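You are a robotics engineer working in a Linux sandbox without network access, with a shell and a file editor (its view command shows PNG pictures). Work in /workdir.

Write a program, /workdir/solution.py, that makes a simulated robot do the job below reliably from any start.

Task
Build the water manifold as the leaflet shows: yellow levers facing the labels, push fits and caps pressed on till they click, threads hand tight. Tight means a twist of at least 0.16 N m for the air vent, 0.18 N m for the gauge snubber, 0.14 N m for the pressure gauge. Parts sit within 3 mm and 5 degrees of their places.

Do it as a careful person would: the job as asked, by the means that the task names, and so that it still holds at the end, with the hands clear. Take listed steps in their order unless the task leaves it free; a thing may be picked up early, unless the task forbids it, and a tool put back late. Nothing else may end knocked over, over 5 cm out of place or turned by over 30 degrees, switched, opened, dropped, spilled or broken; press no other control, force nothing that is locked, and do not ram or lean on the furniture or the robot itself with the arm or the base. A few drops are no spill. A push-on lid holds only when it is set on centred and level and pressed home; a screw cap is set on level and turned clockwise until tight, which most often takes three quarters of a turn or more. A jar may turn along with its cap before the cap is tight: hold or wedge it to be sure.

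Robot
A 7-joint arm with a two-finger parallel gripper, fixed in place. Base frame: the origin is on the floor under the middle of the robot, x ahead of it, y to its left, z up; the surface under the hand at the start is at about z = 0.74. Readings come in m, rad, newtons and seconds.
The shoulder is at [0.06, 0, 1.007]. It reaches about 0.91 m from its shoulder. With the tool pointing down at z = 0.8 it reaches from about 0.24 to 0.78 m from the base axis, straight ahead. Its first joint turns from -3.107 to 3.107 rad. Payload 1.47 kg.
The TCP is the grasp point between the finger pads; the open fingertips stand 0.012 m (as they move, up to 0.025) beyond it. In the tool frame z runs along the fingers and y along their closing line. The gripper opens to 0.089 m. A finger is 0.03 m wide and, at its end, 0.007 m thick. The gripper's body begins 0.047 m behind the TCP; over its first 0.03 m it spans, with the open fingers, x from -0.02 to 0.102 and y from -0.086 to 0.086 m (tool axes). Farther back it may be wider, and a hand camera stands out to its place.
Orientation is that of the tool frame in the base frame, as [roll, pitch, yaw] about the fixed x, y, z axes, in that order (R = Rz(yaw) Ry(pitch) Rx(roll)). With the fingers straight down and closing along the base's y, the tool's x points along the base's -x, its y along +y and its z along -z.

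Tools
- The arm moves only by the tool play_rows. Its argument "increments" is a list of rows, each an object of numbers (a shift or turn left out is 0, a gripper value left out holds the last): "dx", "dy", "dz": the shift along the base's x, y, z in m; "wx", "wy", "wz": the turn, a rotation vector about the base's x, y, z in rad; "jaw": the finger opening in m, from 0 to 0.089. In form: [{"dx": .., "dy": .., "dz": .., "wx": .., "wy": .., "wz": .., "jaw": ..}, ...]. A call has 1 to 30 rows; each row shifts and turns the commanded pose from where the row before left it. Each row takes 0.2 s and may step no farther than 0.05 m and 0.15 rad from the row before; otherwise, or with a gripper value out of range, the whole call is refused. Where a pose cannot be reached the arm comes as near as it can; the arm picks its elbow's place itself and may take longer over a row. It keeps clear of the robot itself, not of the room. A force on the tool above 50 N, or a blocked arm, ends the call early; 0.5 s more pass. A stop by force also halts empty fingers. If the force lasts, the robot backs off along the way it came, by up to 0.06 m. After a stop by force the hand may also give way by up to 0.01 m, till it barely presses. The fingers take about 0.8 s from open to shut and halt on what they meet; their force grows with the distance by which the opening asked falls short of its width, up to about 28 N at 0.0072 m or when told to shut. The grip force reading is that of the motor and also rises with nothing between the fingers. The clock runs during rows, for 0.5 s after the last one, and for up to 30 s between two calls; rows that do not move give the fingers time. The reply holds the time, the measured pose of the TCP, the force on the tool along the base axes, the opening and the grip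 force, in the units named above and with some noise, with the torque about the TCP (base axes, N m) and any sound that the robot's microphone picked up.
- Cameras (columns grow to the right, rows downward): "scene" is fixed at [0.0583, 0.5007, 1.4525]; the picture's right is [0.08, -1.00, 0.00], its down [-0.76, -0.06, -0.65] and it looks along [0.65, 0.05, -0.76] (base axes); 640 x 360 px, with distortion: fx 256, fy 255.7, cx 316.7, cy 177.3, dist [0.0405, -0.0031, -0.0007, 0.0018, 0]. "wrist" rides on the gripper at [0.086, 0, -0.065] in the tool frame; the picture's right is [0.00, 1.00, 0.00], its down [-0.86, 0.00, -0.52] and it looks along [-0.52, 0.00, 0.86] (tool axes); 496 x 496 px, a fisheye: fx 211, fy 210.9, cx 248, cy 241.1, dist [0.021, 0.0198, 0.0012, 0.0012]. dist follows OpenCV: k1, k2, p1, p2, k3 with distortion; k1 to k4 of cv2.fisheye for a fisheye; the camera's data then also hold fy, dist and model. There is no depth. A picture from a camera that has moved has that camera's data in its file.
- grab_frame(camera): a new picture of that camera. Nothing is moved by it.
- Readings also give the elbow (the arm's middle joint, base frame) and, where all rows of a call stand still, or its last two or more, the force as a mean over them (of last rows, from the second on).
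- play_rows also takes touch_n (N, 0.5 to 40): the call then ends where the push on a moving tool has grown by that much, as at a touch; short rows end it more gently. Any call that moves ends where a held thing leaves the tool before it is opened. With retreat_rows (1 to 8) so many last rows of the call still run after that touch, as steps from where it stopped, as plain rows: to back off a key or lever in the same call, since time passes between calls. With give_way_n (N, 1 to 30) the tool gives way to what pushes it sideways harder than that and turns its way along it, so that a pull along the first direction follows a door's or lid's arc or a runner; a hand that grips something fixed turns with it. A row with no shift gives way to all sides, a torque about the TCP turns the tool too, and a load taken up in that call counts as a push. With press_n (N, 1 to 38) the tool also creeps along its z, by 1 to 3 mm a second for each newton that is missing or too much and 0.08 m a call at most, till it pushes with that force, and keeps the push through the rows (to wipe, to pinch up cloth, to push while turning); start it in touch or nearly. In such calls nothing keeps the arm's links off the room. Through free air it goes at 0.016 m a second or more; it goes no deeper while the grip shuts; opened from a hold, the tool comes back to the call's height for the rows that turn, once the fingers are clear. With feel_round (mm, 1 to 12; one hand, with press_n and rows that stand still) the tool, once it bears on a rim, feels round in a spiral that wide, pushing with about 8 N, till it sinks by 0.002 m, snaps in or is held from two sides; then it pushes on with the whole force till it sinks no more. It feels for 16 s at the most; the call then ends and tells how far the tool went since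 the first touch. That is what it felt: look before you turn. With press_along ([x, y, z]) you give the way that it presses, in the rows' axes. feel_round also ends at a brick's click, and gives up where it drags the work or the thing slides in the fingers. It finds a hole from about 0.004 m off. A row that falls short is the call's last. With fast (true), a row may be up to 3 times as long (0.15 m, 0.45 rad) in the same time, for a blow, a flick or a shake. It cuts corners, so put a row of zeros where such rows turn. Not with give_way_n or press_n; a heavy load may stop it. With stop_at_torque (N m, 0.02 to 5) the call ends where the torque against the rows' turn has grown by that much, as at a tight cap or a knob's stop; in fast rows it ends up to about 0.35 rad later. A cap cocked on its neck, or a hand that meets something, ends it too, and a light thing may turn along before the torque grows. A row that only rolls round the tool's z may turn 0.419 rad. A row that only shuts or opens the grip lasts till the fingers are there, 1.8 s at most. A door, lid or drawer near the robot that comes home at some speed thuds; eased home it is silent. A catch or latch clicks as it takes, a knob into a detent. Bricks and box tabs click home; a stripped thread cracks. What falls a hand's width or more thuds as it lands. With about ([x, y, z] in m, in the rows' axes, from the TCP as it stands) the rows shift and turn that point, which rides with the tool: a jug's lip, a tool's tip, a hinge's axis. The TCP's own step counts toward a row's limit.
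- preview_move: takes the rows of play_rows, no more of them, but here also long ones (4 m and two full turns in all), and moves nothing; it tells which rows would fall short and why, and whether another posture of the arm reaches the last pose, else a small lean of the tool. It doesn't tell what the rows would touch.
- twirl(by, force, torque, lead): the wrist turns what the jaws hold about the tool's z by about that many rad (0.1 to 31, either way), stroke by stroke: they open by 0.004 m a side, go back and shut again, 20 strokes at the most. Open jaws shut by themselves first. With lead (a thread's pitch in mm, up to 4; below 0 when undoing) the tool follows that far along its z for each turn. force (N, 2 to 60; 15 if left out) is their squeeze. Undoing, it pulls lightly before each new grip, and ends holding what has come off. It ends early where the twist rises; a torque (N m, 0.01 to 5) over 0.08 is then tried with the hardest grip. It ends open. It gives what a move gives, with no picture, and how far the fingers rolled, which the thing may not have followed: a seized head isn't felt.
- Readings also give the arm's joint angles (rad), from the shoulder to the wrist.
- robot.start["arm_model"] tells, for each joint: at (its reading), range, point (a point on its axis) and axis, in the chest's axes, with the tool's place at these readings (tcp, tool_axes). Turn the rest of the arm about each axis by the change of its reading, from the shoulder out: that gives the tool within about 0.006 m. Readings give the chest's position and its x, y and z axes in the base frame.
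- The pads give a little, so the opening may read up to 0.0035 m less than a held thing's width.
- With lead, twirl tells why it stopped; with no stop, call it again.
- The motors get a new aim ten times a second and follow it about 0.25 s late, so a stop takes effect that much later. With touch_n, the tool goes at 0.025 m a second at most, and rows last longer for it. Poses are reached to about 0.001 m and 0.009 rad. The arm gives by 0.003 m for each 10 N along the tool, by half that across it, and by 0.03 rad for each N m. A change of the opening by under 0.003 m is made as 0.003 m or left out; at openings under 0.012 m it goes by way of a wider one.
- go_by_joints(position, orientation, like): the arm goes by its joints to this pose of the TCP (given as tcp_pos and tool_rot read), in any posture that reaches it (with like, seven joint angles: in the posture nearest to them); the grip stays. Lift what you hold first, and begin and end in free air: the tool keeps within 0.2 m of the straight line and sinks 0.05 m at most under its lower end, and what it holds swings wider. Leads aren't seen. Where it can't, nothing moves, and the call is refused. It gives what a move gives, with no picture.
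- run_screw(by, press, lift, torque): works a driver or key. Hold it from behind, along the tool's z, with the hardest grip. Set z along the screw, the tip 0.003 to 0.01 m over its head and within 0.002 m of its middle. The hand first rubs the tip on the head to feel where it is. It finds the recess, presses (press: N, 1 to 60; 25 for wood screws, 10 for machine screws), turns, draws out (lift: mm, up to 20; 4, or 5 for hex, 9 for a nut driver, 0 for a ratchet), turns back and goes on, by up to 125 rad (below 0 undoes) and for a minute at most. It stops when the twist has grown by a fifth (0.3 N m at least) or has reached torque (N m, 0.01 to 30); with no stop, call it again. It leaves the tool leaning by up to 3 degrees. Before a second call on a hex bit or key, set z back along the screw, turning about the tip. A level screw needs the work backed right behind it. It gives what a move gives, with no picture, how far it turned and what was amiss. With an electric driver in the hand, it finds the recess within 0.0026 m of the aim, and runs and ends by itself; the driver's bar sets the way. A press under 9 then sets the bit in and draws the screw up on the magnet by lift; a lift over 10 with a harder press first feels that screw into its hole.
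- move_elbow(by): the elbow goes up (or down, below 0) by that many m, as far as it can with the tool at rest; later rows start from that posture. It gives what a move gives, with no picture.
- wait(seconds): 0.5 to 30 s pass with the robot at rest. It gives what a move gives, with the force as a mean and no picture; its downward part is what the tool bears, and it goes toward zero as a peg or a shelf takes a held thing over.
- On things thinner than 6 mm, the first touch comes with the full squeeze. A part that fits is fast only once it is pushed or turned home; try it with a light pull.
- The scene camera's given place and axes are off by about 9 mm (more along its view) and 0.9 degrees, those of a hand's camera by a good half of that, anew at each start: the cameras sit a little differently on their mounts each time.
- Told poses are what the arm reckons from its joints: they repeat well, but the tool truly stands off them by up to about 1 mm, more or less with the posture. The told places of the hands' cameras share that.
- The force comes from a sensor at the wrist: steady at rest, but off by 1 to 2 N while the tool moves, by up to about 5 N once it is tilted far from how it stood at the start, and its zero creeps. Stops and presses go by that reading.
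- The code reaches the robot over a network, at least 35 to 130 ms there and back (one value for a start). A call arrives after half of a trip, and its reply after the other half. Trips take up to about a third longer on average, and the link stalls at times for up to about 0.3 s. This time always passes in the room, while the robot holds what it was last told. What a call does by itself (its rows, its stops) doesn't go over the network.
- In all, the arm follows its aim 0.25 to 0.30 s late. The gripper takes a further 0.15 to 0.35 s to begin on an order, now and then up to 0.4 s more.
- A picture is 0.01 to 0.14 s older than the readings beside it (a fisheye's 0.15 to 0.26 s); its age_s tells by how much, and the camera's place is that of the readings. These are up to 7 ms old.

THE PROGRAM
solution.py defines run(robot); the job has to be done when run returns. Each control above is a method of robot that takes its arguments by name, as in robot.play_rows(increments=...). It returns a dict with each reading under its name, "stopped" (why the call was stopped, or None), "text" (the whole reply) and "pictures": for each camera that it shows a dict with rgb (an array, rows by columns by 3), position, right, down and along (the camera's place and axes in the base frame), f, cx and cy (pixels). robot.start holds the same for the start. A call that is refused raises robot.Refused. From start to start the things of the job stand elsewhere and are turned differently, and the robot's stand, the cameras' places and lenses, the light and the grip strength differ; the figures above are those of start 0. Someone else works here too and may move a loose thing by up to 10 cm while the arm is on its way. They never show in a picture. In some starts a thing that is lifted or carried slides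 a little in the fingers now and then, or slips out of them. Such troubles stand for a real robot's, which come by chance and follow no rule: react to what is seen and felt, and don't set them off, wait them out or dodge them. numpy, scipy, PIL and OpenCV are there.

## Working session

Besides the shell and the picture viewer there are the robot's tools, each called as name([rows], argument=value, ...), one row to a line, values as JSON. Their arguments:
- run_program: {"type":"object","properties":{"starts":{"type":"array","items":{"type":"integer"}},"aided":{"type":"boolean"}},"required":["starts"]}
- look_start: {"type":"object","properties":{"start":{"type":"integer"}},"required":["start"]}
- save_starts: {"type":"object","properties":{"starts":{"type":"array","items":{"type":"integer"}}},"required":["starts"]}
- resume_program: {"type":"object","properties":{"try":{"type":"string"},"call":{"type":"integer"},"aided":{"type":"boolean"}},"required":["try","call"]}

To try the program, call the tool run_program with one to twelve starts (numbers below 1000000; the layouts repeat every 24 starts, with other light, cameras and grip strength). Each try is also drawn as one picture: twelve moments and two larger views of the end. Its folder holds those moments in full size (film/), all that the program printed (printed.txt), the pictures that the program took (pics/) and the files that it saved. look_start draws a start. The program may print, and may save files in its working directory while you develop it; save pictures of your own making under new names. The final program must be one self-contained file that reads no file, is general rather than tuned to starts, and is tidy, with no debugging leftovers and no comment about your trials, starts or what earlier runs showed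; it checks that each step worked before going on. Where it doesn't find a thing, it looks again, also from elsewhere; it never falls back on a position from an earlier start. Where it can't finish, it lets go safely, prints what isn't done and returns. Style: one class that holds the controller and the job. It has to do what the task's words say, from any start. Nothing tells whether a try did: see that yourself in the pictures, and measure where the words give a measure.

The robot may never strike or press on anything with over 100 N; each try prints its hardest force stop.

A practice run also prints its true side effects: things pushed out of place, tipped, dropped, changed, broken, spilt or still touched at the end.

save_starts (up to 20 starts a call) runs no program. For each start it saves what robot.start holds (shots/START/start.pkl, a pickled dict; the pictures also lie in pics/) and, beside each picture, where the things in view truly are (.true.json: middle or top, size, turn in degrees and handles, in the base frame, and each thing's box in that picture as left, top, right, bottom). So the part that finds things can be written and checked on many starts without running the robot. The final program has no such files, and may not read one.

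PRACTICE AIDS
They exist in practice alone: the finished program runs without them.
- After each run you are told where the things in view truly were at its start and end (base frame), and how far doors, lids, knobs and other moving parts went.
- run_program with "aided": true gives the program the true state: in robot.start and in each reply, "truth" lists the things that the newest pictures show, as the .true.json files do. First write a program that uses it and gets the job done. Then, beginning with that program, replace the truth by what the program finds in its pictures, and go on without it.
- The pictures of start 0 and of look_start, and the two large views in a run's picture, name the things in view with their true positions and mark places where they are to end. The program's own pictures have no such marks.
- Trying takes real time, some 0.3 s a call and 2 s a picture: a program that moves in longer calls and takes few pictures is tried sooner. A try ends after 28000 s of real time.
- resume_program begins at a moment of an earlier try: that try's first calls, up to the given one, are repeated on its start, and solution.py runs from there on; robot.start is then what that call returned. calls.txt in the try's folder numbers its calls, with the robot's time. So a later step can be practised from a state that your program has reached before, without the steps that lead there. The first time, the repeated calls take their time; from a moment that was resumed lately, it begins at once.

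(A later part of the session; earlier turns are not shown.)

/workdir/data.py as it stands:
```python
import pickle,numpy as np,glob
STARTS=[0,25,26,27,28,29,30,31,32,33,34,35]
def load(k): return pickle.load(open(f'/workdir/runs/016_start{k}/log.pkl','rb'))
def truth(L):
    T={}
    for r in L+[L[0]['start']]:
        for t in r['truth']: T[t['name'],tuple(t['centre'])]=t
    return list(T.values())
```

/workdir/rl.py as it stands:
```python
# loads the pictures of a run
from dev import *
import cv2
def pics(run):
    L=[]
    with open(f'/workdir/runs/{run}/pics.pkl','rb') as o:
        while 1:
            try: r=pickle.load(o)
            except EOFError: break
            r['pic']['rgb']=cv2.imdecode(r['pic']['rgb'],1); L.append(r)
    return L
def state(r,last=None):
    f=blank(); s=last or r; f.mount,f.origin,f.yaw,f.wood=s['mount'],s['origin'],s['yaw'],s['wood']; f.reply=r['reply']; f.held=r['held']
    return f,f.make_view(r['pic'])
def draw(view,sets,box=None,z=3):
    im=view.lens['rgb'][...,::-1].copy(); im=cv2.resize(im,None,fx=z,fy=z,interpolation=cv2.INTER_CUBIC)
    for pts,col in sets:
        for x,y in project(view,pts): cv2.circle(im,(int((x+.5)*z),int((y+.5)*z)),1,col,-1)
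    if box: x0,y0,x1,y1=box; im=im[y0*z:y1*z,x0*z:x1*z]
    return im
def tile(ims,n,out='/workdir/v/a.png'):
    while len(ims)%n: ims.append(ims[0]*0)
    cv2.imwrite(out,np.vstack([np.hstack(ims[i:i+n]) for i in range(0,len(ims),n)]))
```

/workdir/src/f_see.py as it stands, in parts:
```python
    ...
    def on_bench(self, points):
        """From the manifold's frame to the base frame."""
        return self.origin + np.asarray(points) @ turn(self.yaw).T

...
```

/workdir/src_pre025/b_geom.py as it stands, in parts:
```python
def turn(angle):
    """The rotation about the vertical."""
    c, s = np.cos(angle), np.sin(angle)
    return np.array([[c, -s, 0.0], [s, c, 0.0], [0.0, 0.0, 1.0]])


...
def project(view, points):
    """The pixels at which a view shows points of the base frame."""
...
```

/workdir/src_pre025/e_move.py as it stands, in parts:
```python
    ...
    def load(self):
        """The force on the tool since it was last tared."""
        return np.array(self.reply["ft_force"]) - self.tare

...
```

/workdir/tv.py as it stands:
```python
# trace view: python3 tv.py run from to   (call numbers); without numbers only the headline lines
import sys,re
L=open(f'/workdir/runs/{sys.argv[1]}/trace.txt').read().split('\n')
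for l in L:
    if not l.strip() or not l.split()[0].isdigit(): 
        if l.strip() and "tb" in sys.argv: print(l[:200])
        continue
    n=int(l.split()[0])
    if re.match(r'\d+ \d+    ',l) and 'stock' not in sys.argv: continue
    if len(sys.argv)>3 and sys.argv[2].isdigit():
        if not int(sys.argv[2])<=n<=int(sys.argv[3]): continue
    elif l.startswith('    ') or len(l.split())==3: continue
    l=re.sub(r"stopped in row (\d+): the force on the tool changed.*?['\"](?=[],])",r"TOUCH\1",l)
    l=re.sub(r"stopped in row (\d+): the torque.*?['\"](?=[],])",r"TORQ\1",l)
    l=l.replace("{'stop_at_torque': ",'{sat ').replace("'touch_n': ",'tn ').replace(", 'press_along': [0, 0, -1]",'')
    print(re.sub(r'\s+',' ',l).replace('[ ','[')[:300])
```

```bash
cd /workdir; ls -la runs/025_start123 | head -20; tail -3 runs/025_start123/calls.txt | cut -c1-200; cat runs/025_start123/printed.txt | tail -5; dmesg 2>/dev/null | tail -3; free -m; cat /sys/fs/cgroup/memory.events /sys/fs/cgroup/memory.max /sys/fs/cgroup/memory.peak 2>/dev/null; python3 tv.py 025_start123 stock | cut -c1-150 | grep -v HOLD | head -60
```

```text
total 44312
drwxr-xr-x  4 agent agent     4096 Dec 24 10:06 .
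drwxr-xr-x 86 agent agent     4096 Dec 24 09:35 ..
-rw-r--r--  1 agent agent    10391 Jan  1  1970 calls.txt
drwxr-xr-x  2 agent agent     4096 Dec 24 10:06 film
-rw-r--r--  1 agent agent  1564891 Jan  1  1970 film.png
drwxr-xr-x  2 agent agent    12288 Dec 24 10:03 pics
-rw-r--r--  1 agent agent 43053720 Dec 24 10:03 pics.pkl
-rw-r--r--  1 agent agent      106 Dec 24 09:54 printed.txt
-rw-r--r--  1 agent agent   106571 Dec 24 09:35 solution.py
-rw-r--r--  1 agent agent   554077 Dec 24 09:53 states.pkl
-rw-r--r--  1 agent agent    29547 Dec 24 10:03 trace.txt
497 1095.1 s play_rows
498 1096.1 s wait
499 1096.2 s grab_frame
Trouble with the air vent: dropped the air vent.
Trouble with the air vent: the valve isn't where it was.
               total        used        free      shared  buff/cache   available
Mem:            3984         350        3642          13         224        3633
Swap:              0           0           0
50 90 STOCK 20 origin [482.1 372.1 740. ] yaw 315.02 mount [-2.4 0.4 3.4 -0.2 -1.2 -1.4]
50 90 pressure gauge [246.2 -149.3 0. ] yaw 45.0 tilt 0.0 0.39
50 90 vent cap [-211.4 78. 0. ] yaw 45.0 tilt 0.0 0.34
50 90 label bar [130.5 -73.3 0. ] yaw 4.2 tilt 0.0 0.34
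50 90 test cap [173.5 -151.9 0. ] yaw 45.0 tilt 0.0 0.34
50 90 test cap [-149.2 -256.4 0. ] yaw 45.0 tilt 0.0 0.32
50 90 test cap [115.5 -285.6 0. ] yaw 45.0 tilt 0.0 0.32
50 90 test cap [170.3 -272.6 0. ] yaw 45.0 tilt 0.0 0.29
50 90 valve [25. -164.1 0. ] yaw 27.7 tilt 0.0 0.27
50 90 valve [-101.7 -56.1 0. ] yaw 39.2 tilt 0.0 0.27
50 90 valve [-248.5 -13.4 0. ] yaw -99.7 tilt 0.0 0.26
50 90 air vent [-161.9 -48.3 0. ] yaw 45.0 tilt 0.0 0.24
50 90 valve [68.8 -237.9 0. ] yaw 98.5 tilt 0.0 0.23
50 90 valve [3. -227.3 0. ] yaw 55.9 tilt 0.0 0.23
50 90 test cap [-199.3 -204.6 0. ] yaw 45.0 tilt 0.0 0.22
50 90 red riser [-91. -139.1 8. ] yaw 45.0 tilt 0.0 0.22
50 90 blue riser [-234.8 -146.8 8. ] yaw 45.0 tilt 0.0 0.21
50 90 blue riser [-42.9 -136.7 8. ] yaw 45.0 tilt 0.0 0.21
50 90 blue riser [-138.7 -141.8 8. ] yaw 45.0 tilt 0.0 0.20
50 90 red riser [-186.9 -144.3 8. ] yaw 45.0 tilt 0.0 0.20
50 90 gauge snubber [227.7 -232.3 0. ] yaw 45.0 tilt 0.0 0.18
50 90 MOVE gauge snubber [227.7 -232.3 0. ] yaw 45.0 tilt 0.0 > [165. 0. 58.] tilt 0 lean 25 head -38 cost 1.0 h 4 ahead 0 flat 0
53 126 LOCATE gauge snubber 0.15 [-0.3 -0.2 0. ]
64 144 ENTERED calls 6 [0.2 -0.2 -5.8]
98 249 SCREWED 19.554253468920678
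103 257 INSPECT ('gauge snubber [165.2 0. 57.9] yaw 0.0 tilt 0.0', 'rise -0.1', '0.20') clicked False 
103 257 MOVE pressure gauge [246.2 -149.3 0. ] yaw 45.0 tilt 0.0 > [165. 0. 84.] tilt 0 lean 25 head -45 cost 0.1 h 12 ahead 0 flat 0
106 262 LOCATE pressure gauge 0.18 [-1. -0.9 0. ]
116 279 ENTERED calls 6 [0. -0.7 -5.6]
136 377 SCREWED 18.87867535217472
141 384 INSPECT ('pressure gauge [164.8 -0. 82.2] yaw 0.0 tilt 0.0', 'rise -1.8', '0.30') clicked False 
141 384 MOVE air vent [-161.9 -48.3 0. ] yaw 45.0 tilt 0.0 > [-165. 0. 59.] tilt 0 lean 25 head 172 cost 1.8 h 25 ahead 0 flat 0
144 393 LOCATE air vent 0.18 [-1. -0.3 0. ]
149 403 DROP 6 18 air vent [-163.6 -38.1 87.2] yaw 22.8 tilt 0.4
151 406 TROUBLE in enter dropped the air vent
158 420 INSPECT ('air vent [-161.4 0. 42.9] yaw 0.0 tilt 0.0', 'rise -16.1', '0.01') clicked False 
333 780 AGAIN 742s missing {'red riser': 1, 'blue riser': 1} ['air vent [-131.4 -113.9 18.5] yaw 90.9 tilt 90.0 0.10', 'blue riser [87.4 -129.5 8. ] y
333 780 MOVE valve [-101.7 -56.1 0. ] yaw 39.2 tilt 0.0 > [-220. -140. 0.] tilt 0 lean 25 head 39 cost 3.9 h 43 ahead 0 flat 0
336 796 LOCATE valve 0.30 [3.9 6.1 0. ]
348 813 TROUBLE in pick the valve isn't where it was
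355 824 INSPECT ('air vent [-161.2 -0. 41.3] yaw 0.0 tilt 0.0', 'rise -17.7', '0.02') clicked False 
```

View /workdir/runs/025_start123/film.png

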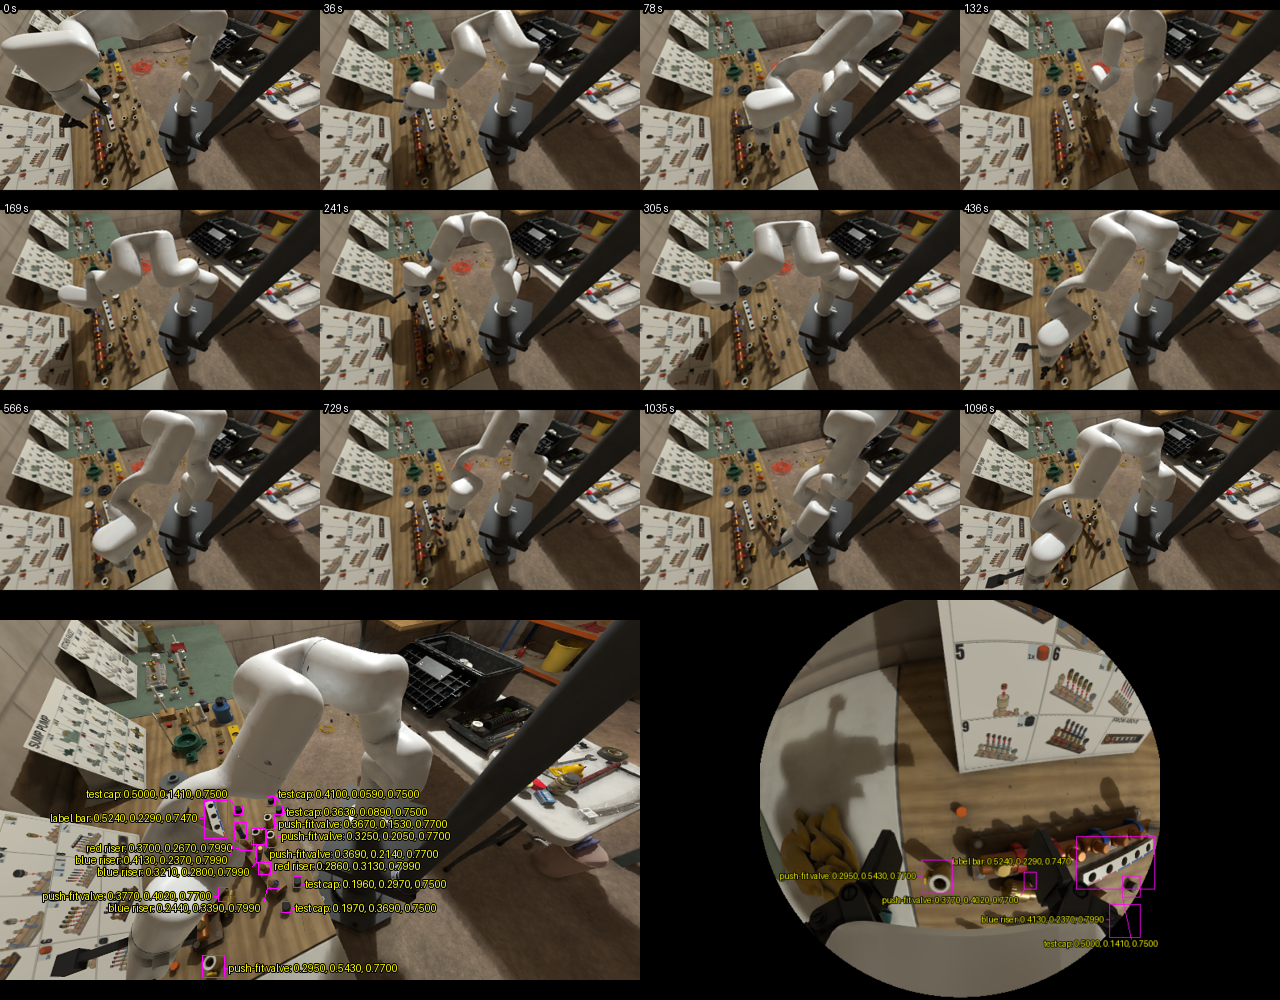

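```bash
cd /workdir; cat dev.py | cut -c1-200; cat > t60.py <<'EOF'
from rl import *
A=pics(sys.argv[1]); f,_=state(A[-1]); last={}
for r in A:
    for t in r['truth'] or []:
        if 'centre' not in t: continue
        c=(np.array(t['centre'])-f.origin)@turn(f.yaw)*1e3
        if sys.argv[2] in t['name']:
            k=tuple(np.round(c/6).astype(int))
            if not any(np.linalg.norm(c-q)<4 for q in last.get(t['name'],[])):
                last.setdefault(t['name'],[]).append(c); print(r['n'],t['name'],c.round(0),t.get('tilt'))
EOF
python3 t60.py 025_start123 riser; python3 tv.py 025_start123 140 215 | cut -c1-150 | head -40
```

```text
import glob,time,sys,pickle
exec(compile(''.join(open(f).read() for f in sorted(glob.glob('/workdir/src/*.py'))),'job','exec'))
from data import *
np.set_printoptions(suppress=True,linewidth=200,precision=3)
def blank():
    f=object.__new__(Fitter); f.mount=np.zeros(6); f.origin=np.array([0,0,.74]); f.shoulder=np.array([.06,0,1.007]); return f
def ready(k):
    L=load(k); f=blank(); f.mount,f.origin,f.yaw=pickle.load(open(f'/workdir/cal/{k}.pkl','rb'))
    return f,[f.make_view(r['pictures']['wrist']) for r in L],truth(L)
3 red riser [-187. -143.   59.] 0
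3 red riser [ -91. -138.   59.] 0
3 blue riser [-235. -146.   59.] 0
3 blue riser [ -43. -135.   59.] 0
3 blue riser [-139. -141.   59.] 0
213 red riser [-80. -91.  61.] 35
213 red riser [  9. -94.  61.] 33
213 blue riser [-134.  -90.   61.] 34
213 blue riser [ 59. -95.  61.] 33
213 blue riser [-37. -93.  61.] 33
216 red riser [ -54. -110.   59.] 9
216 red riser [  37. -118.   59.] 8
216 blue riser [-105. -113.   59.] 0
216 blue riser [  88. -129.   59.] 0
216 blue riser [  -8. -115.   59.] 8
409 red riser [ -44. -110.   59.] 12
409 blue riser [ -99. -112.   59.] 0
409 blue riser [  93. -130.   59.] 0
435 red riser [   2. -139.   59.] 13
435 red riser [  85. -130.   59.] 12
435 blue riser [ -44. -159.   60.] 14
435 blue riser [ 145. -131.   59.] 9
435 blue riser [  37. -136.   59.] 13
438 red riser [ -91. -195.   59.] 12
438 red riser [  -2. -155.   59.] 12
438 blue riser [-132. -202.   59.] 0
438 blue riser [  50. -144.   59.] 0
438 blue riser [ -45. -182.   59.] 13
441 red riser [ -97. -180.   59.] 9
441 blue riser [-145. -192.   59.] 14
441 blue riser [ -49. -179.   59.] 13
141 384 INSPECT ('pressure gauge [164.8 -0. 82.2] yaw 0.0 tilt 0.0', 'rise -1.8', '0.30') clicked False 
141 384 MOVE air vent [-161.9 -48.3 0. ] yaw 45.0 tilt 0.0 > [-165. 0. 59.] tilt 0 lean 25 head 172 cost 1.8 h 25 ahead 0 flat 0
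141 384 pick
 142 392.2 27 tcp [-161.4 -43.5 103.5] e [-0.5 -0.3 0.1] F [0.2 -0.4 1.1] T -0.06 g 88.8 j3 0.7 
144 393 LOCATE air vent 0.18 [-1. -0.3 0. ]
 145 395.1 2 tcp [-161.1 -43.3 92. ] e [-0.2 -0.3 -0. ] F [0.3 -0.1 0.9] T -0.04 g 47.2 j3 0.6 
 146 397.3 1 {tn 5} tcp [-160.7 -43.3 53.4] e [0.1 -0.6 -0. ] F [0.3 -0.2 1.3] T -0.04 g 46.8 j3 0.6 
 147 399.2 1 tcp [-160.9 -43.2 53.8] e [0. -0.4 0.4] F [0.4 -0.1 1.6] T -0.05 g 37.6 j3 0.6 
 148 400.5 3 foot [-162.3 -48.3 27.6] e [-0.4 0.1 -0. ] F [0. -0.1 -0.5] T -0.04 g 37.6 j3 0.6 
 149 403.2 6 foot [-163.6 -38.1 87.2] e [0.1 -0.1 0.7] F [0.4 -0.3 -0.8] T -0.04 g 37.6 j3 0.6 
149 403 DROP 6 18 air vent [-163.6 -38.1 87.2] yaw 22.8 tilt 0.4
 150 404.6 3 tcp [-160.9 -24.2 150.3] e [-0.3 -0.3 0. ] F [0.4 -0.3 1.2] T -0.02 g 48.8 j3 0.6 
 151 406.2 1 tcp [-160.6 -24.2 150.3] e [-0.1 -0.5 0. ] F [0.6 -0.3 1.2] T -0.03 g 0.0 j3 0.6 
151 406 TROUBLE in enter dropped the air vent
151 406 recover
 152 407.1 1 tcp [-160.7 -24.2 150.3] e [-0.1 0.1 0. ] F [0.3 -0.1 0.9] T -0.02 g 0.0 j3 0.6 
 153 407.9 1 tcp [-160.7 -24.1 150.4] e [0.1 0.1 0.1] F [0.3 -0.1 0.8] T -0.03 g 0.0 j3 0.6 
 154 409.1 1 tcp [-160.9 -24.1 150.3] e [-0. 0.2 0. ] F [0.3 -0.2 0.8] T -0.03 g 10.0 j3 0.6 
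 155 413.0 2 {tn 15} tcp [-160.5 -24.6 230.9] e [-0.1 -0.4 0.6] F [0.2 -0.2 0.9] T -0.02 g 10.0 j3 0.6 
 156 419.4 20 tcp [-164.9 -145.6 146. ] e [-0.1 -0.2 0.1] F [-0.2 0.1 1. ] T 0.03 g 88.4 j3 1.1 
158 420 INSPECT ('air vent [-161.4 0. 42.9] yaw 0.0 tilt 0.0', 'rise -16.1', '0.01') clicked False 
 159 423.8 9 tcp [-232.6 19.3 168.6] e [-0.4 -0.3 0.6] F [0.1 0.2 0.5] T 0.05 g 88.4 j3 2.7 
161 425 straighten
 162 427.8 9 tcp [-179.6 -135.7 336.9] e [-0. -0.4 0. ] F [0.1 0. 0.5] T 0.01 g 88.4 j3 2.4 
 163 431.4 0 tcp [-179.8 -135.7 337.1] e [-0.1 -0.2 0.2] F [0. -0.4 0.7] T 0.0 g 88.4 j3 0.0 
 164 434.6 11 tcp [-150.3 -3.8 154.2] e [0.5 0.1 0.3] F [-0.3 -0.1 0.8] T 0.03 g 88.4 j3 -0.1 
 167 439.2 12 tcp [2.8 -57.8 155.1] e [-0.5 0. 0.1] F [0. -0.2 0.8] T 0.02 g 88.4 j3 0.0 
 170 444.2 13 tcp [76.2 5.8 146. ] e [-0.1 -0.1 0.2] F [-0.6 0. 0.6] T 0.03 g 88.4 j3 -0.8 
 173 448.2 9 tcp [209.5 -28.9 163.8] e [-0.4 0.3 -0.1] F [-0.4 -0.2 0.7] T 0.03 g 88.4 j3 0.2 
 176 452.8 11 tcp [219.2 -162.6 174.5] e [-0. 0.1 -0.5] F [-0.4 -0.2 0.6] T 0.03 g 88.4 j3 0.0 
 179 456.6 8 tcp [206.3 -279.3 148.1] e [-0.3 0.2 -1.2] F [-0.4 -0.2 0.5] T 0.06 g 88.4 j3 0.1 
 182 461.8 13 tcp [119.5 -226.3 173.2] e [-0.5 0.2 -0.5] F [-0.1 0. 0.5] T 0.01 g 88.4 j3 -0.5 
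 185 466.9 13 tcp [126.1 -281.1 150.8] e [-0.2 0.1 0.1] F [0.2 0.1 0.7] T 0.03 g 88.4 j3 -1.2 
187 468 straighten
 188 472.9 17 tcp [189.1 -171.2 336.3] e [0.2 0.5 -0.6] F [-0.1 -0.1 0.6] T 0.0 g 88.4 j3 -0.5 
 189 474.4 0 tcp [189.1 -171.8 336.9] e [-0.2 -0. 0. ] F [0. 0. 0.7] T 0.0 g 88.4 j3 -0.0 
 190 478.3 14 tcp [52.3 -171.7 171.1] e [0.4 -0.1 0. ] F [0.2 -0.3 0.6] T 0.02 g 88.4 j3 -0.0 
 193 485.2 18 tcp [-82.9 -279.6 149.3] e [-0. -0.5 0. ] F [-0.3 0. 0.8] T 0.03 g 88.4 j3 1.0 
 196 489.8 11 tcp [-156. -161.3 183.7] e [0.2 0.1 0. ] F [0. -0.1 0.7] T 0.01 g 88.4 j3 0.8 
 199 495.2 13 tcp [-120.3 -310.3 178.3] e [-0.5 -0.1 -0.2] F [0.1 -0.3 0.6] T 0.01 g 88.4 j3 0.2 
```

```bash
cd /workdir; python3 tv.py 025_start123 202 217 | cut -c1-170; python3 tv.py 025_start123 400 440 | cut -c1-150;  cat > t61.py <<'EOF'
from rl import *
A=pics(sys.argv[1]); ns=list(map(int,sys.argv[2:]))
tile([cv2.resize(min(A,key=lambda r:abs(r['n']-n))['pic']['rgb'][:400,:,::-1],None,fx=1,fy=1) for n in ns],3)
EOF
python3 t61.py 025_start123 198 207 210 213 216 219
```

```text
 202 499.3 9 tcp [-262.4 -247. 159.5] e [0.4 -0.1 0.2] F [0.2 -0.3 0.7] T 0.05 g 88.4 j3 0.3 
 205 503.9 11 tcp [-260. -143.2 180.9] e [0.2 0.1 -0.2] F [-0.1 -0.3 0.5] T 0.02 g 88.4 j3 1.0 
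207 505 look_round
 208 537.5 8 tcp [-266.3 -145.3 88.4] e [0.6 0.1 -0.3] F [-0.1 -0.3 0.5] T 0.04 g 88.4 j3 0.8 
 211 541.5 9 tcp [-131.9 -79. 103.7] e [-0.2 -0.2 0.2] F [-0.5 0.2 0.5] T -0.01 g 88.4 j3 1.0 
 214 545.8 9 tcp [3.3 -145.3 137.7] e [0.7 -0. -0.1] F [0. -0.2 0.6] T 0.03 g 88.4 j3 0.8 
 217 550.9 10 tcp [-131.8 -243.3 89.2] e [-0. -0.2 -0.3] F [-0.2 -0.1 0.5] T 0.04 g 88.4 j3 0.8 
400 893 look_round
 401 925.3 8 tcp [-232.2 -112.4 89. ] e [0.3 0.2 0.1] F [-0.6 -0.3 0. ] T 0.02 g 88.4 j3 0.6 
 404 929.4 9 tcp [-97.8 -46.4 114.2] e [-0.7 -0.3 -0.2] F [-0.2 -0.3 0.1] T 0.0 g 88.4 j3 0.7 
 407 933.5 9 tcp [37.4 -112.8 134.1] e [0.1 -0. -0.1] F [-0.1 -0.4 0.1] T 0.03 g 88.4 j3 0.9 
 410 938.1 10 tcp [-97.5 -210.8 89.7] e [-0.4 -0.4 0.2] F [-0.2 0. 0.1] T 0.03 g 88.4 j3 1.1 
412 939 look_round
 413 950.6 9 tcp [-240. -177.6 118.7] e [-1.2 -0.3 0.2] F [-0.4 0. 0. ] T 0.01 g 88.4 j3 1.5 
415 952 straighten
 416 955.5 12 tcp [-245.4 -164.1 336.8] e [0.3 -0.6 -0.1] F [0.1 -0.3 0.3] T 0.0 g 88.4 j3 0.9 
 417 957.5 0 tcp [-246.5 -163.4 336.9] e [0.1 0.7 0. ] F [0. -0.2 0.2] T 0.0 g 88.4 j3 -0.0 
 418 960.4 10 tcp [-103.6 -110.5 143.9] e [0. -1.5 -0.1] F [0.1 0. 0.1] T 0.01 g 88.4 j3 -0.1 
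 421 964.5 9 tcp [30.4 -177.5 137.4] e [-0.5 -0.9 -0.4] F [0.1 -0.1 0.2] T 0.03 g 88.4 j3 -0.5 
 424 968.9 10 tcp [-104.1 -294.6 127. ] e [-0. -0.8 -0.5] F [0. -0.2 0.4] T 0.03 g 88.4 j3 0.2 
426 970 look_round
 427 980.5 11 tcp [-265. -127.6 88.5] e [-0.2 -0.4 -0.2] F [-0.1 -0.1 0.2] T 0.03 g 88.4 j3 0.7 
 430 984.5 9 tcp [-129.7 -60.9 103.7] e [-0.2 -1. 0.2] F [0.1 0.1 0. ] T 0.0 g 88.4 j3 0.8 
 433 988.6 9 tcp [4.9 -126.9 119.1] e [0.4 -0.2 0.1] F [0.6 0.1 0.5] T 0.02 g 88.4 j3 1.1 
 436 993.4 10 tcp [-129.8 -225.8 89. ] e [-0.5 -1.3 -0.5] F [0. 0. 0.1] T 0.03 g 88.4 j3 1.1 
438 994 look_round
 439 1003.0 8 tcp [-187. -168.3 118.4] e [-0.4 -1.1 0.2] F [-0.2 -0.4 -0.3] T 0.03 g 88.4 j3 1.4 
```

View /workdir/v/a.png

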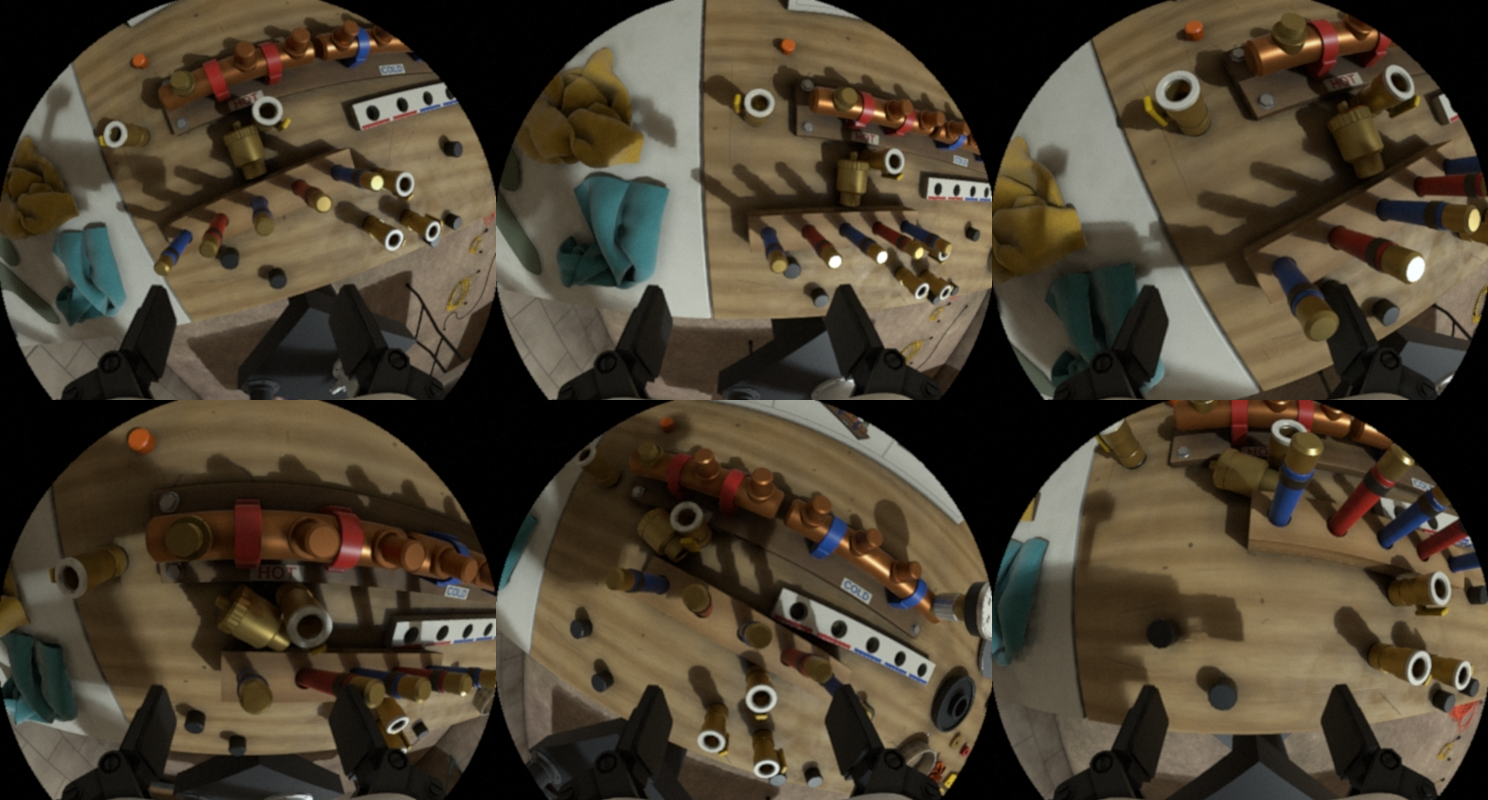

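```bash
cd /workdir; python3 tv.py 025_start124 708 730 | cut -c1-330; python3 tv.py 025_start122 256 260 | cut -c1-250;  python3 tv.py 025_start124 1630 1640 | cut -c1-250
```

```text
 708 1564.2 1 tcp [131.5 -253. 84.1] e [-0. -1.4 -0.8] F [0.1 0.2 1.7] T -0.01 g 46.7 j3 2.4 
 709 1564.9 1 tcp [130.8 -251.6 84. ] e [0.5 -0.2 -0.9] F [-0.1 -0.3 1.7] T 0.02 g 46.7 j3 2.4 
 710 1565.7 1 tcp [131.5 -253.2 84.2] e [0.3 -1.2 -0.7] F [-0.1 -0.2 1.5] T 0.01 g 46.7 j3 2.4 
 711 1568.6 2 {tn 5} tcp [131.3 -252.9 26.4] e [0.3 -0.8 -0.6] F [-0.1 -0.1 2.1] T 0.0 g 46.7 j3 2.5 
 712 1570.3 1 tcp [131.2 -253. 26.5] e [0.2 -0.8 -0.5] F [0.1 -0.1 1.9] T 0.03 g 37.5 j3 2.5 
 713 1571.5 3 foot [146. -205.6 45.8] e [0.1 -1.1 -1.2] F [0.2 -0.4 -0.3] T 0.03 g 37.5 j3 2.5 
713 1572 put_down
713 1572 straighten
 714 1576.5 14 foot [130.5 -255.7 287. ] e [-0.1 -0.7 -0.7] F [0. -0.1 0.2] T -0.01 g 37.5 j3 1.0 
 715 1578.5 7 foot [133.7 -234.2 286.5] e [-62.9 -47.9 -1.3] F [0.1 -0.4 0.3] T -0.01 g 37.5 j3 0.3 ['out of reach, approached as far as the arm can: row 3 (row 3: joint 6, 7 at its end (1 is at the shoulder); short by 0.012 m and 0.0 rad)']
 716 1580.8 7 foot [119.7 -324.5 287.4] e [-0.6 0.3 -0.4] F [0.2 0.1 0. ] T -0.01 g 37.5 j3 0.6 
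 717 1583.0 10 foot [131.6 -273. 216.2] e [-39.7 -24.8 150.8] F [-0.1 -0.3 0.2] T -0.01 g 37.5 j3 0.2 ['out of reach, approached as far as the arm can: row 5 (row 5: joint 5, 6, 7 at its end (1 is at the shoulder); short by 0.028 m and 0.07 rad)']
717 1583 straighten
 718 1584.0 6 foot [131.5 -274. 217.5] e [-5.8 -4.4 -68.8] F [0.2 -0.3 0. ] T -0.01 g 37.5 j3 0.2 ['out of reach, approached as far as the arm can: row 1 (row 1: joint 5, 6, 7 at its end (1 is at the shoulder); short by 0.009 m and 0.0 rad)']
 719 1586.4 8 foot [134.1 -255.5 77.2] e [-0. 0.3 0.5] F [0.1 -0.2 0.2] T 0.0 g 37.5 j3 0.7 
 720 1588.8 10 foot [141.9 -204.1 245.8] e [-38.6 -28. -41.9] F [-0.1 -0.4 0. ] T -0.01 g 37.5 j3 0.5 ['out of reach, approached as far as the arm can: row 7 (row 7: joint 6 at its end (1 is at the shoulder); short by 0.019 m and 0.0 rad)']
 721 1590.4 8 foot [145.7 -181.5 213.8] e [-20.2 -14.9 137. ] F [0.3 -0.5 0.2] T 0.0 g 37.5 j3 0.5 ['out of reach, approached as far as the arm can: row 4 (row 4: joint 6, 7 at its end (1 is at the shoulder); short by 0.039 m and 0.0 rad)']
 722 1593.2 9 foot [124. -325.5 287.5] e [-0.6 -0.6 -0.3] F [0.3 0. -0.1] T 0.0 g 37.5 j3 1.1 
 723 1595.7 10 foot [133.8 -273.3 214.4] e [-38.4 -26.2 149. ] F [0.1 -0.4 0.3] T -0.01 g 37.5 j3 0.2 ['out of reach, approached as far as the arm can: row 5 (row 5: joint 5, 6, 7 at its end (1 is at the shoulder); short by 0.026 m and 0.07 rad)']
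723 1596 straighten
 724 1596.7 6 foot [133.8 -273.4 216.1] e [-4.8 -3.6 -70.2] F [0.3 -0.2 0. ] T -0.01 g 37.5 j3 0.2 ['out of reach, approached as far as the arm can: row 1 (row 1: joint 5, 6, 7 at its end (1 is at the shoulder); short by 0.01 m and 0.0 rad)']
 725 1599.1 8 foot [136.2 -255.8 77.3] e [-0.1 0.1 0.5] F [-0.1 -0.3 0.2] T 0.0 g 37.5 j3 0.7 
 726 1601.5 10 foot [144.8 -203.6 245.9] e [-38.1 -27.7 -41.9] F [0.3 -0.3 0. ] T 0.0 g 37.5 j3 0.5 ['out of reach, approached as far as the arm can: row 7 (row 7: joint 6 at its end (1 is at the shoulder); short by 0.018 m and 0.0 rad)']
 727 1603.2 8 foot [147.9 -182.3 214.9] e [-20.6 -15.2 138.1] F [0.3 -0.2 0.2] T -0.01 g 37.5 j3 0.3 ['out of reach, approached as far as the arm can: row 4 (row 4: joint 6, 7 at its end (1 is at the shoulder); short by 0.039 m and 0.0 rad)']
 728 1606.0 9 foot [125.1 -324.8 288. ] e [-0.6 0.6 0.2] F [0.3 -0.3 0. ] T -0.01 g 37.5 j3 1.0 
 729 1608.4 10 foot [134.4 -272.9 214.6] e [-37.8 -26.5 149.2] F [-0.1 -0.5 0.1] T -0.01 g 37.5 j3 0.2 ['out of reach, approached as far as the arm can: row 5 (row 5: joint 5, 6, 7 at its end (1 is at the shoulder); short by 0.026 m and 0.07 rad)']
729 1608 TROUBLE in put_down the arm doesn't get to its goal
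729 1608 recover
 730 1609.2 1 foot [134.6 -273.1 214.4] e [0.1 -0.2 -0.2] F [0.1 -0.2 -0.1] T -0.01 g 37.5 j3 0.2 
256 558 AGAIN 211s missing {} ['pressure gauge [230.8 -261.9 24.5] yaw 165.4 tilt 90.0 0.17']
256 558 MOVE pressure gauge [230.8 -261.9 24.5] yaw 165.4 tilt 90.0 > [212. -260. 0.] tilt 0 lean 60 head -105 cost 6.6 PINCH end -30 w 49
256 558 pick
 257 572.4 19 tcp [198. -253.3 91.4] e [0.4 -0. 0.3] F [0.1 -0.1 0.7] T -0.02 g 88.8 j3 -1.0 
 258 573.4 2 tcp [197.6 -253.3 85.1] e [-0. -0. -0.6] F [0.2 -0.1 0.8] T -0.01 g 58.8 j3 -1.0 
 259 575.7 2 {tn 5} tcp [203.9 -244.6 68.2] e [6.3 8.7 31.4] F [-0.2 -0.3 0.6] T 0.02 g 58.8 j3 -1.0 ['the forearm leant on something, up to 58 N', 'hardest press of base, trunk or arm so far: 57 N', 'stopped in row 2: the arm was blocked (forearm on
259 576 TROUBLE in pick the hand met something on its way to the pressure gauge
259 576 recover
 260 576.5 1 tcp [203.1 -244.9 69.5] e [-0.8 -0.3 1.3] F [0. -0.1 0.7] T -0.02 g 58.8 j3 -1.0 ['the forearm leant on something, up to 14 N', 'hardest press of base, trunk or arm so far: 57 N']
 1630 3341.3 7 foot [-120.7 -268.1 267.8] e [-29.2 -72.9 -0.9] F [0.2 0. -0.2] T -0.01 g 15.9 j3 2.9 ['out of reach, approached as far as the arm can: row 3 (row 3: joint 6, 7 at its end (1 is at the shoulder); short by 0.012 m and 0.0 rad)']
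 1631 3343.6 7 foot [-86. -353.6 268. ] e [-0.4 -0.7 -0.7] F [0. 0.1 -0.5] T -0.01 g 15.9 j3 2.5 
 1632 3346.8 21 foot [-86. -262. 145.2] e [-219.6 -149. -0.8] F [0.3 -0.5 -1.1] T -0.01 g 15.9 j3 1.8 ['out of reach, approached as far as the arm can: row 7 (row 7: joint 6, 7 at its end (1 is at the shoulder); short by 0.006 m and 0.035 rad)']
1632 3347 straighten
 1633 3349.5 9 foot [-82.4 -277. 270. ] e [0.4 -0.4 1.3] F [0.3 0.1 -0.1] T -0.01 g 15.9 j3 2.2 
 1634 3351.2 7 foot [-87.8 -262.7 269.6] e [-37.4 -75.8 0.9] F [0.2 0.1 -0.2] T -0.01 g 15.9 j3 2.8 ['out of reach, approached as far as the arm can: row 3 (row 3: joint 6, 7 at its end (1 is at the shoulder); short by 0.018 m and 0.0 rad)']
 1635 3353.5 7 foot [-60.4 -343.6 268.5] e [-0.4 -0.2 -0.2] F [0.2 0.2 0. ] T -0.01 g 15.9 j3 2.5 
 1636 3356.7 21 foot [-62.3 -254.6 145.7] e [-197.7 -160.5 -0.3] F [0.2 0.2 -0.3] T 0.0 g 15.9 j3 1.8 ['out of reach, approached as far as the arm can: row 7 (row 7: joint 6, 7 at its end (1 is at the shoulder); short by 0.006 m and 0.035 rad)']
1636 3357 straighten
 1637 3359.4 9 foot [-60.5 -269.8 269.5] e [-0.2 0.5 0.8] F [0.1 0. 0. ] T -0.01 g 15.9 j3 2.2 
 1638 3361.1 7 foot [-65. -248.8 267.8] e [-37.9 -69.1 -1. ] F [0. -0.1 -0.2] T 0.0 g 15.9 j3 2.9 ['out of reach, approached as far as the arm can: row 3 (row 3: joint 6, 7 at its end (1 is at the shoulder); short by 0.013 m and 0.0 rad)']
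 1639 3363.4 7 foot [-40.9 -337.8 268.1] e [-0.9 -0.2 -0.6] F [0.3 0.2 -0.1] T -0.02 g 15.9 j3 2.5 
 1640 3366.5 20 foot [-45. -250.8 144.9] e [-182.4 -170.1 -1.1] F [0.2 0.2 0.2] T 0.0 g 15.9 j3 1.8 ['out of reach, approached as far as the arm can: row 7 (row 7: joint 6, 7 at its end (1 is at the shoulder); short by 0.012 m and 0.07 rad)']
1640 3366 TROUBLE in enter the arm doesn't get to its goal
1640 3366 recover
```

```bash
cd /workdir; python3 tv.py 025_start122 1348 1368 | cut -c1-170; python3 tv.py 025_start122 2599 2610 | cut -c1-200; python3 tv.py 025_start120 1184 1194 | cut -c1-170
```

```text
1348 2854 AGAIN 286s missing {} ['label bar [133.5 -88.7 0. ] yaw -0.1 tilt 0.0 0.30', 'valve [32. -164.9 0. ] yaw -11.1 tilt 0.0 0.13', 'vent cap [148.6 -195.9 8.5] yaw 
1348 2854 MOVE vent cap [148.6 -195.9 8.5] yaw 136.1 tilt 90.0 > [164. -212. 8.4] tilt 0 lean 67 head 46 cost 13.7 PINCH end -23 w 17
1348 2854 pick
 1349 2862.4 16 tcp [163.9 -212. 90.6] e [-1. -0.4 0. ] F [-0.1 0. -0.2] T 0.0 g 88.8 j3 -0.4 ['hardest press of base, trunk or arm so far: 57 N']
 1350 2864.0 2 tcp [164.2 -211.9 85.6] e [-0.7 -0.3 -0.1] F [-0.3 0.2 -0.1] T 0.0 g 27.2 j3 -0.4 ['hardest press of base, trunk or arm so far: 57 N']
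 1351 2864.8 1 tcp [165.1 -212. 86. ] e [-0.3 -0.6 0.3] F [-0.3 0.2 -0.2] T -0.01 g 27.2 j3 -0.4 ['hardest press of base, trunk or arm so far: 57 N']
 1352 2867.7 2 {tn 5} tcp [164.5 -211.5 26. ] e [-0.9 -0.1 0. ] F [-0.3 0.2 -0.3] T 0.01 g 27.2 j3 -0.4 ['hardest press of base, trunk or arm so far: 57 N']
 1353 2869.1 1 tcp [164.5 -211.5 25.9] e [-0.9 -0.1 -0.1] F [-0.3 0.2 -0.2] T -0.01 g 14.0 j3 -0.4 ['hardest press of base, trunk or arm so far: 57 N']
 1354 2870.3 3 foot [148.2 -196.4 36. ] e [-1.1 -0.4 -0.6] F [-0.3 0.3 -0.4] T 0.0 g 14.0 j3 -0.4 ['hardest press of base, trunk or arm so far: 57 N']
1354 2870 put_down
 1355 2875.2 19 foot [163.1 -211.8 74. ] e [-0.7 0.1 -0.4] F [0. 0.1 -0.3] T -0.05 g 14.0 j3 -1.0 ['hardest press of base, trunk or arm so far: 57 N']
1357 2876 HOLD vent cap str None foot fw -0.1 up 0.2 tilt 0.0 yaw 0.0
 1358 2877.2 1 foot [163. -211.9 74.2] e [-0.8 0. -0.2] F [0. 0. -0.2] T -0.04 g 14.0 j3 -1.0 ['hardest press of base, trunk or arm so far: 57 N']
 1359 2880.2 2 {tn 4} foot [163.3 -211.9 12.6] e [-0.5 0. 0. ] F [0. 0.1 -0.2] T -0.05 g 14.0 j3 -1.0 ['hardest press of base, trunk or arm so far: 57 N']
 1360 2881.0 1 foot [163.3 -212. 12.5] e [-1. 0. -0.1] F [0.1 -0.1 0. ] T -0.05 g 14.0 j3 -1.0 ['hardest press of base, trunk or arm so far: 57 N']
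 1361 2881.8 1 foot [164.3 -212. 12.5] e [-0.5 0. -0.1] F [-0.1 0. -0.1] T -0.04 g 14.0 j3 -1.0 ['hardest press of base, trunk or arm so far: 57 N']
 1362 2883.0 1 {tn 4} foot [164.6 -211.7 7. ] e [-0.2 0.3 8.5] F [-0.1 -0.2 0.5] T -0.05 g 14.0 j3 -1.0 ['hardest press of base, trunk or arm so far: 57 N', "TOUCH1]
 1363 2883.8 1 foot [164.6 -211.6 7. ] e [-0. 0.1 -0. ] F [0.1 -0.2 0.3] T -0.04 g 14.0 j3 -1.0 ['hardest press of base, trunk or arm so far: 57 N']
 1364 2884.9 1 tcp [163.8 -194.4 28.9] e [-1. 0. -0.3] F [0. -0.2 0.2] T -0.05 g 24.0 j3 -1.0 ['hardest press of base, trunk or arm so far: 57 N']
 1365 2886.7 6 tcp [164.2 -194.8 109.3] e [-0.6 -0.4 0.1] F [0.2 0. -0.1] T -0.06 g 24.4 j3 -1.0 ['hardest press of base, trunk or arm so far: 57 N']
 1366 2892.1 16 tcp [-233.4 19.7 168.1] e [-0.9 0. 0.1] F [0. -0.1 -0.3] T 0.04 g 88.8 j3 -0.8 ['hardest press of base, trunk or arm so far: 57 N']
2599 5087 AGAIN 67s missing {} ['label bar [61.8 -75.5 0. ] yaw 7.1 tilt 0.0 0.37']
2599 5087 MOVE label bar [61.8 -75.5 0. ] yaw 7.1 tilt 0.0 > [-88. -212. 0.] tilt 0 lean 0 head -83 cost 5.7 h 3 ahead 0 flat 1
2599 5087 pick
 2600 5095.2 15 tcp [27.1 -79.8 210.4] e [-0. -0. 0.1] F [0.1 0.2 0.2] T 0.02 g 88.8 j3 0.5 ['hardest press of base, trunk or arm so far: 57 N']
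2602 5096 LOCATE label bar 0.41 [0.1 0.4 0. ]
 2603 5098.2 3 tcp [26.4 -80.3 163.3] e [-0.7 -0.5 0.3] F [-0.1 0.3 0.3] T 0.02 g 41.6 j3 0.5 ['hardest press of base, trunk or arm so far: 57 N']
 2604 5099.0 1 tcp [27.7 -80.3 163. ] e [0.1 -0.8 0. ] F [-0.1 0.3 0.3] T 0.02 g 41.6 j3 0.5 ['hardest press of base, trunk or arm so far: 57 N']
 2605 5099.7 1 tcp [27.4 -79.3 163. ] e [0.2 -0.1 0. ] F [-0.1 0.2 0.2] T 0.02 g 41.6 j3 0.5 ['hardest press of base, trunk or arm so far: 57 N']
 2606 5100.5 1 tcp [27.2 -80.2 163.3] e [0.2 -0.6 0.3] F [0.1 0.4 0.5] T 0.02 g 41.6 j3 0.5 ['hardest press of base, trunk or arm so far: 57 N']
 2607 5106.5 4 {tn 5} tcp [26.7 -80. 27.8] e [-0.3 -0.4 0.2] F [-0.1 0.4 0.3] T 0.02 g 41.6 j3 0.4 ['hardest press of base, trunk or arm so far: 57 N']
 2608 5108.4 1 tcp [26.7 -80.1 27.8] e [-0.3 -0.5 0.2] F [-0.1 0.4 0.3] T 0.02 g 32.0 j3 0.4 ['hardest press of base, trunk or arm so far: 57 N']
 2609 5109.6 3 foot [62. -75.8 28.7] e [-0.2 -0.5 0.9] F [-0.3 0.2 -0.3] T 0.02 g 32.0 j3 0.4 ['hardest press of base, trunk or arm so far: 57 N']
2609 5110 put_down
 2610 5111.1 12 foot [61.4 -75.5 145.3] e [149.7 132.1 79.3] F [0.2 0.2 -0.1] T 0.02 g 0.0 j3 0.5 ['hardest press of base, trunk or arm so far: 57 N', 'stopped in row 4: the held thing left the tool; 
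2610 5111 TROUBLE in put_down the label bar isn't between the fingers
2610 5111 recover
 1184 2297.5 1 tcp [-90. -101.9 48.6] e [0.2 0.2 -0.1] F [0.4 -1. -0.5] T 0.0 g 17.3 j3 -0.3 
 1185 2298.7 3 foot [-103. -42.3 34.6] e [-0.5 -0.2 -0.8] F [0.2 -0.8 -1. ] T 0.0 g 17.3 j3 -0.3 
1185 2299 put_down
 1186 2307.0 30 foot [-80.6 -260.2 80.5] e [0.1 0.6 -0.7] F [0.1 -1.4 -1.1] T -0.01 g 17.3 j3 0.2 
 1187 2308.8 6 foot [-56. -249.6 78.2] e [0. 0.2 -0.8] F [0.4 -1.3 -0.4] T 0.01 g 17.3 j3 0.2 
1189 2310 TRUE blue riser off [-1.7 0.3 -0.4] yaw 102.5 tilt 91
1189 2310 HOLD blue riser str None foot fw 0.1 up 0.4 tilt 0.0 yaw 0.0
 1190 2310.7 1 foot [-56. -249.5 78.5] e [0.1 0.2 -0.5] F [0. 0. 0.1] T 0.01 g 17.3 j3 0.2 
 1191 2312.8 2 {tn 4} foot [-56.6 -249.3 50.8] e [-0.2 0.8 33.4] F [-0.2 -0.2 -0.1] T 0.02 g 17.3 j3 0.2 ["TOUCH2]
 1192 2313.6 1 foot [-56.5 -249. 54.7] e [0.2 1. -0. ] F [-0.1 0.3 -0.2] T 0.01 g 17.3 j3 0.2 
 1193 2314.4 1 foot [-55.9 -249.9 54.5] e [-0.2 0.5 -0.2] F [-0.2 0.2 -0.4] T 0.01 g 17.3 j3 0.2 
 1194 2315.7 2 {tn 4} foot [-56. -248.8 47.8] e [0.5 1.3 44.9] F [0.2 0.5 -0.1] T -0.02 g 17.3 j3 0.2 ["TOUCH1]
1194 2316 TROUBLE in put_down the spot isn't free
1194 2316 recover
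```

```bash
cd /workdir; grep -h "forearm on" runs/025_start122/trace.txt | cut -c150-520 | head -2; grep -c "leant on\|blocked" runs/025_start12*/trace.txt; python3 - <<'EOF'
import pickle,glob
s=pickle.load(open(sorted(glob.glob('/workdir/shots/*/start.pkl'))[0],'rb')); m=s['arm_model']
for k in m: print(k,m[k])
EOF
cat > t62.py <<'EOF'
from rl import *
# crops round a bench point: run u n z size calls...
A=pics(sys.argv[1]); u,n,z,h=map(int,sys.argv[2:6]); ims=[]
for k in map(int,sys.argv[6:]):
    for r in [r for r in A if k-13<r['n']<=k+1][-4:]:
        f,v=state(r,A[-1]); x,y=project(v,f.on_bench(np.array([u,n,z])*1e-3))
        ims.append(cv2.resize(cv2.getRectSubPix(r['pic']['rgb'][...,::-1].copy(),(2*h,2*h),(float(x),float(y))),(240,240),interpolation=cv2.INTER_CUBIC))
tile(ims,4)
EOF
python3 t62.py 025_start122 158 -203 8 45 1348 1450 1648 1748; python3 t61.py 025_start120 1189 >/dev/null; python3 t62.py 025_start122 158 -203 8 45 1348 1450 1648 1748
```

```text
g, up to 58 N', 'hardest press of base, trunk or arm so far: 57 N', 'stopped in row 2: the arm was blocked (forearm on something outside); the commanded pose is now the measured one']
runs/025_start120/trace.txt:0
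runs/025_start121/trace.txt:0
runs/025_start122/trace.txt:5
runs/025_start123/trace.txt:0
runs/025_start124/trace.txt:0
runs/025_start125/trace.txt:0
at [0.59551, -0.12793, -0.01588, 1.85022, -0.00209, 1.41895, -2.56127]
range [[-3.05433, 3.05433], [-2.02458, 2.05949], [-3.05433, 3.05433], [-0.05236, 3.15905], [-3.05433, 3.05433], [-1.65806, 3.10669], [-3.05433, 3.05433]]
point [[0.06, 0.0, 0.0], [0.06, 0.0, 0.0], [0.0291, -0.021, 0.2906], [0.0726, 0.0076, 0.2973], [0.3657, 0.1994, 0.3222], [0.3657, 0.1994, 0.3222], [0.4293, 0.2411, 0.2252]]
axis [[0.0, 0.0, 1.0], [-0.5609, 0.8279, 0.0], [-0.1056, -0.0715, 0.9918], [-0.5478, 0.8366, 0.002], [0.8269, 0.5418, -0.1509], [-0.5481, 0.8364, 0.0], [0.0003, 0.0002, -1.0]]
slides [False, False, False, False, False, False, False]
tcp [0.4293, 0.2411, 0.0754]
tool_axes [[-1.0, 0.0002, -0.0003], [0.0002, 1.0, 0.0002], [0.0003, 0.0002, -1.0]]
```

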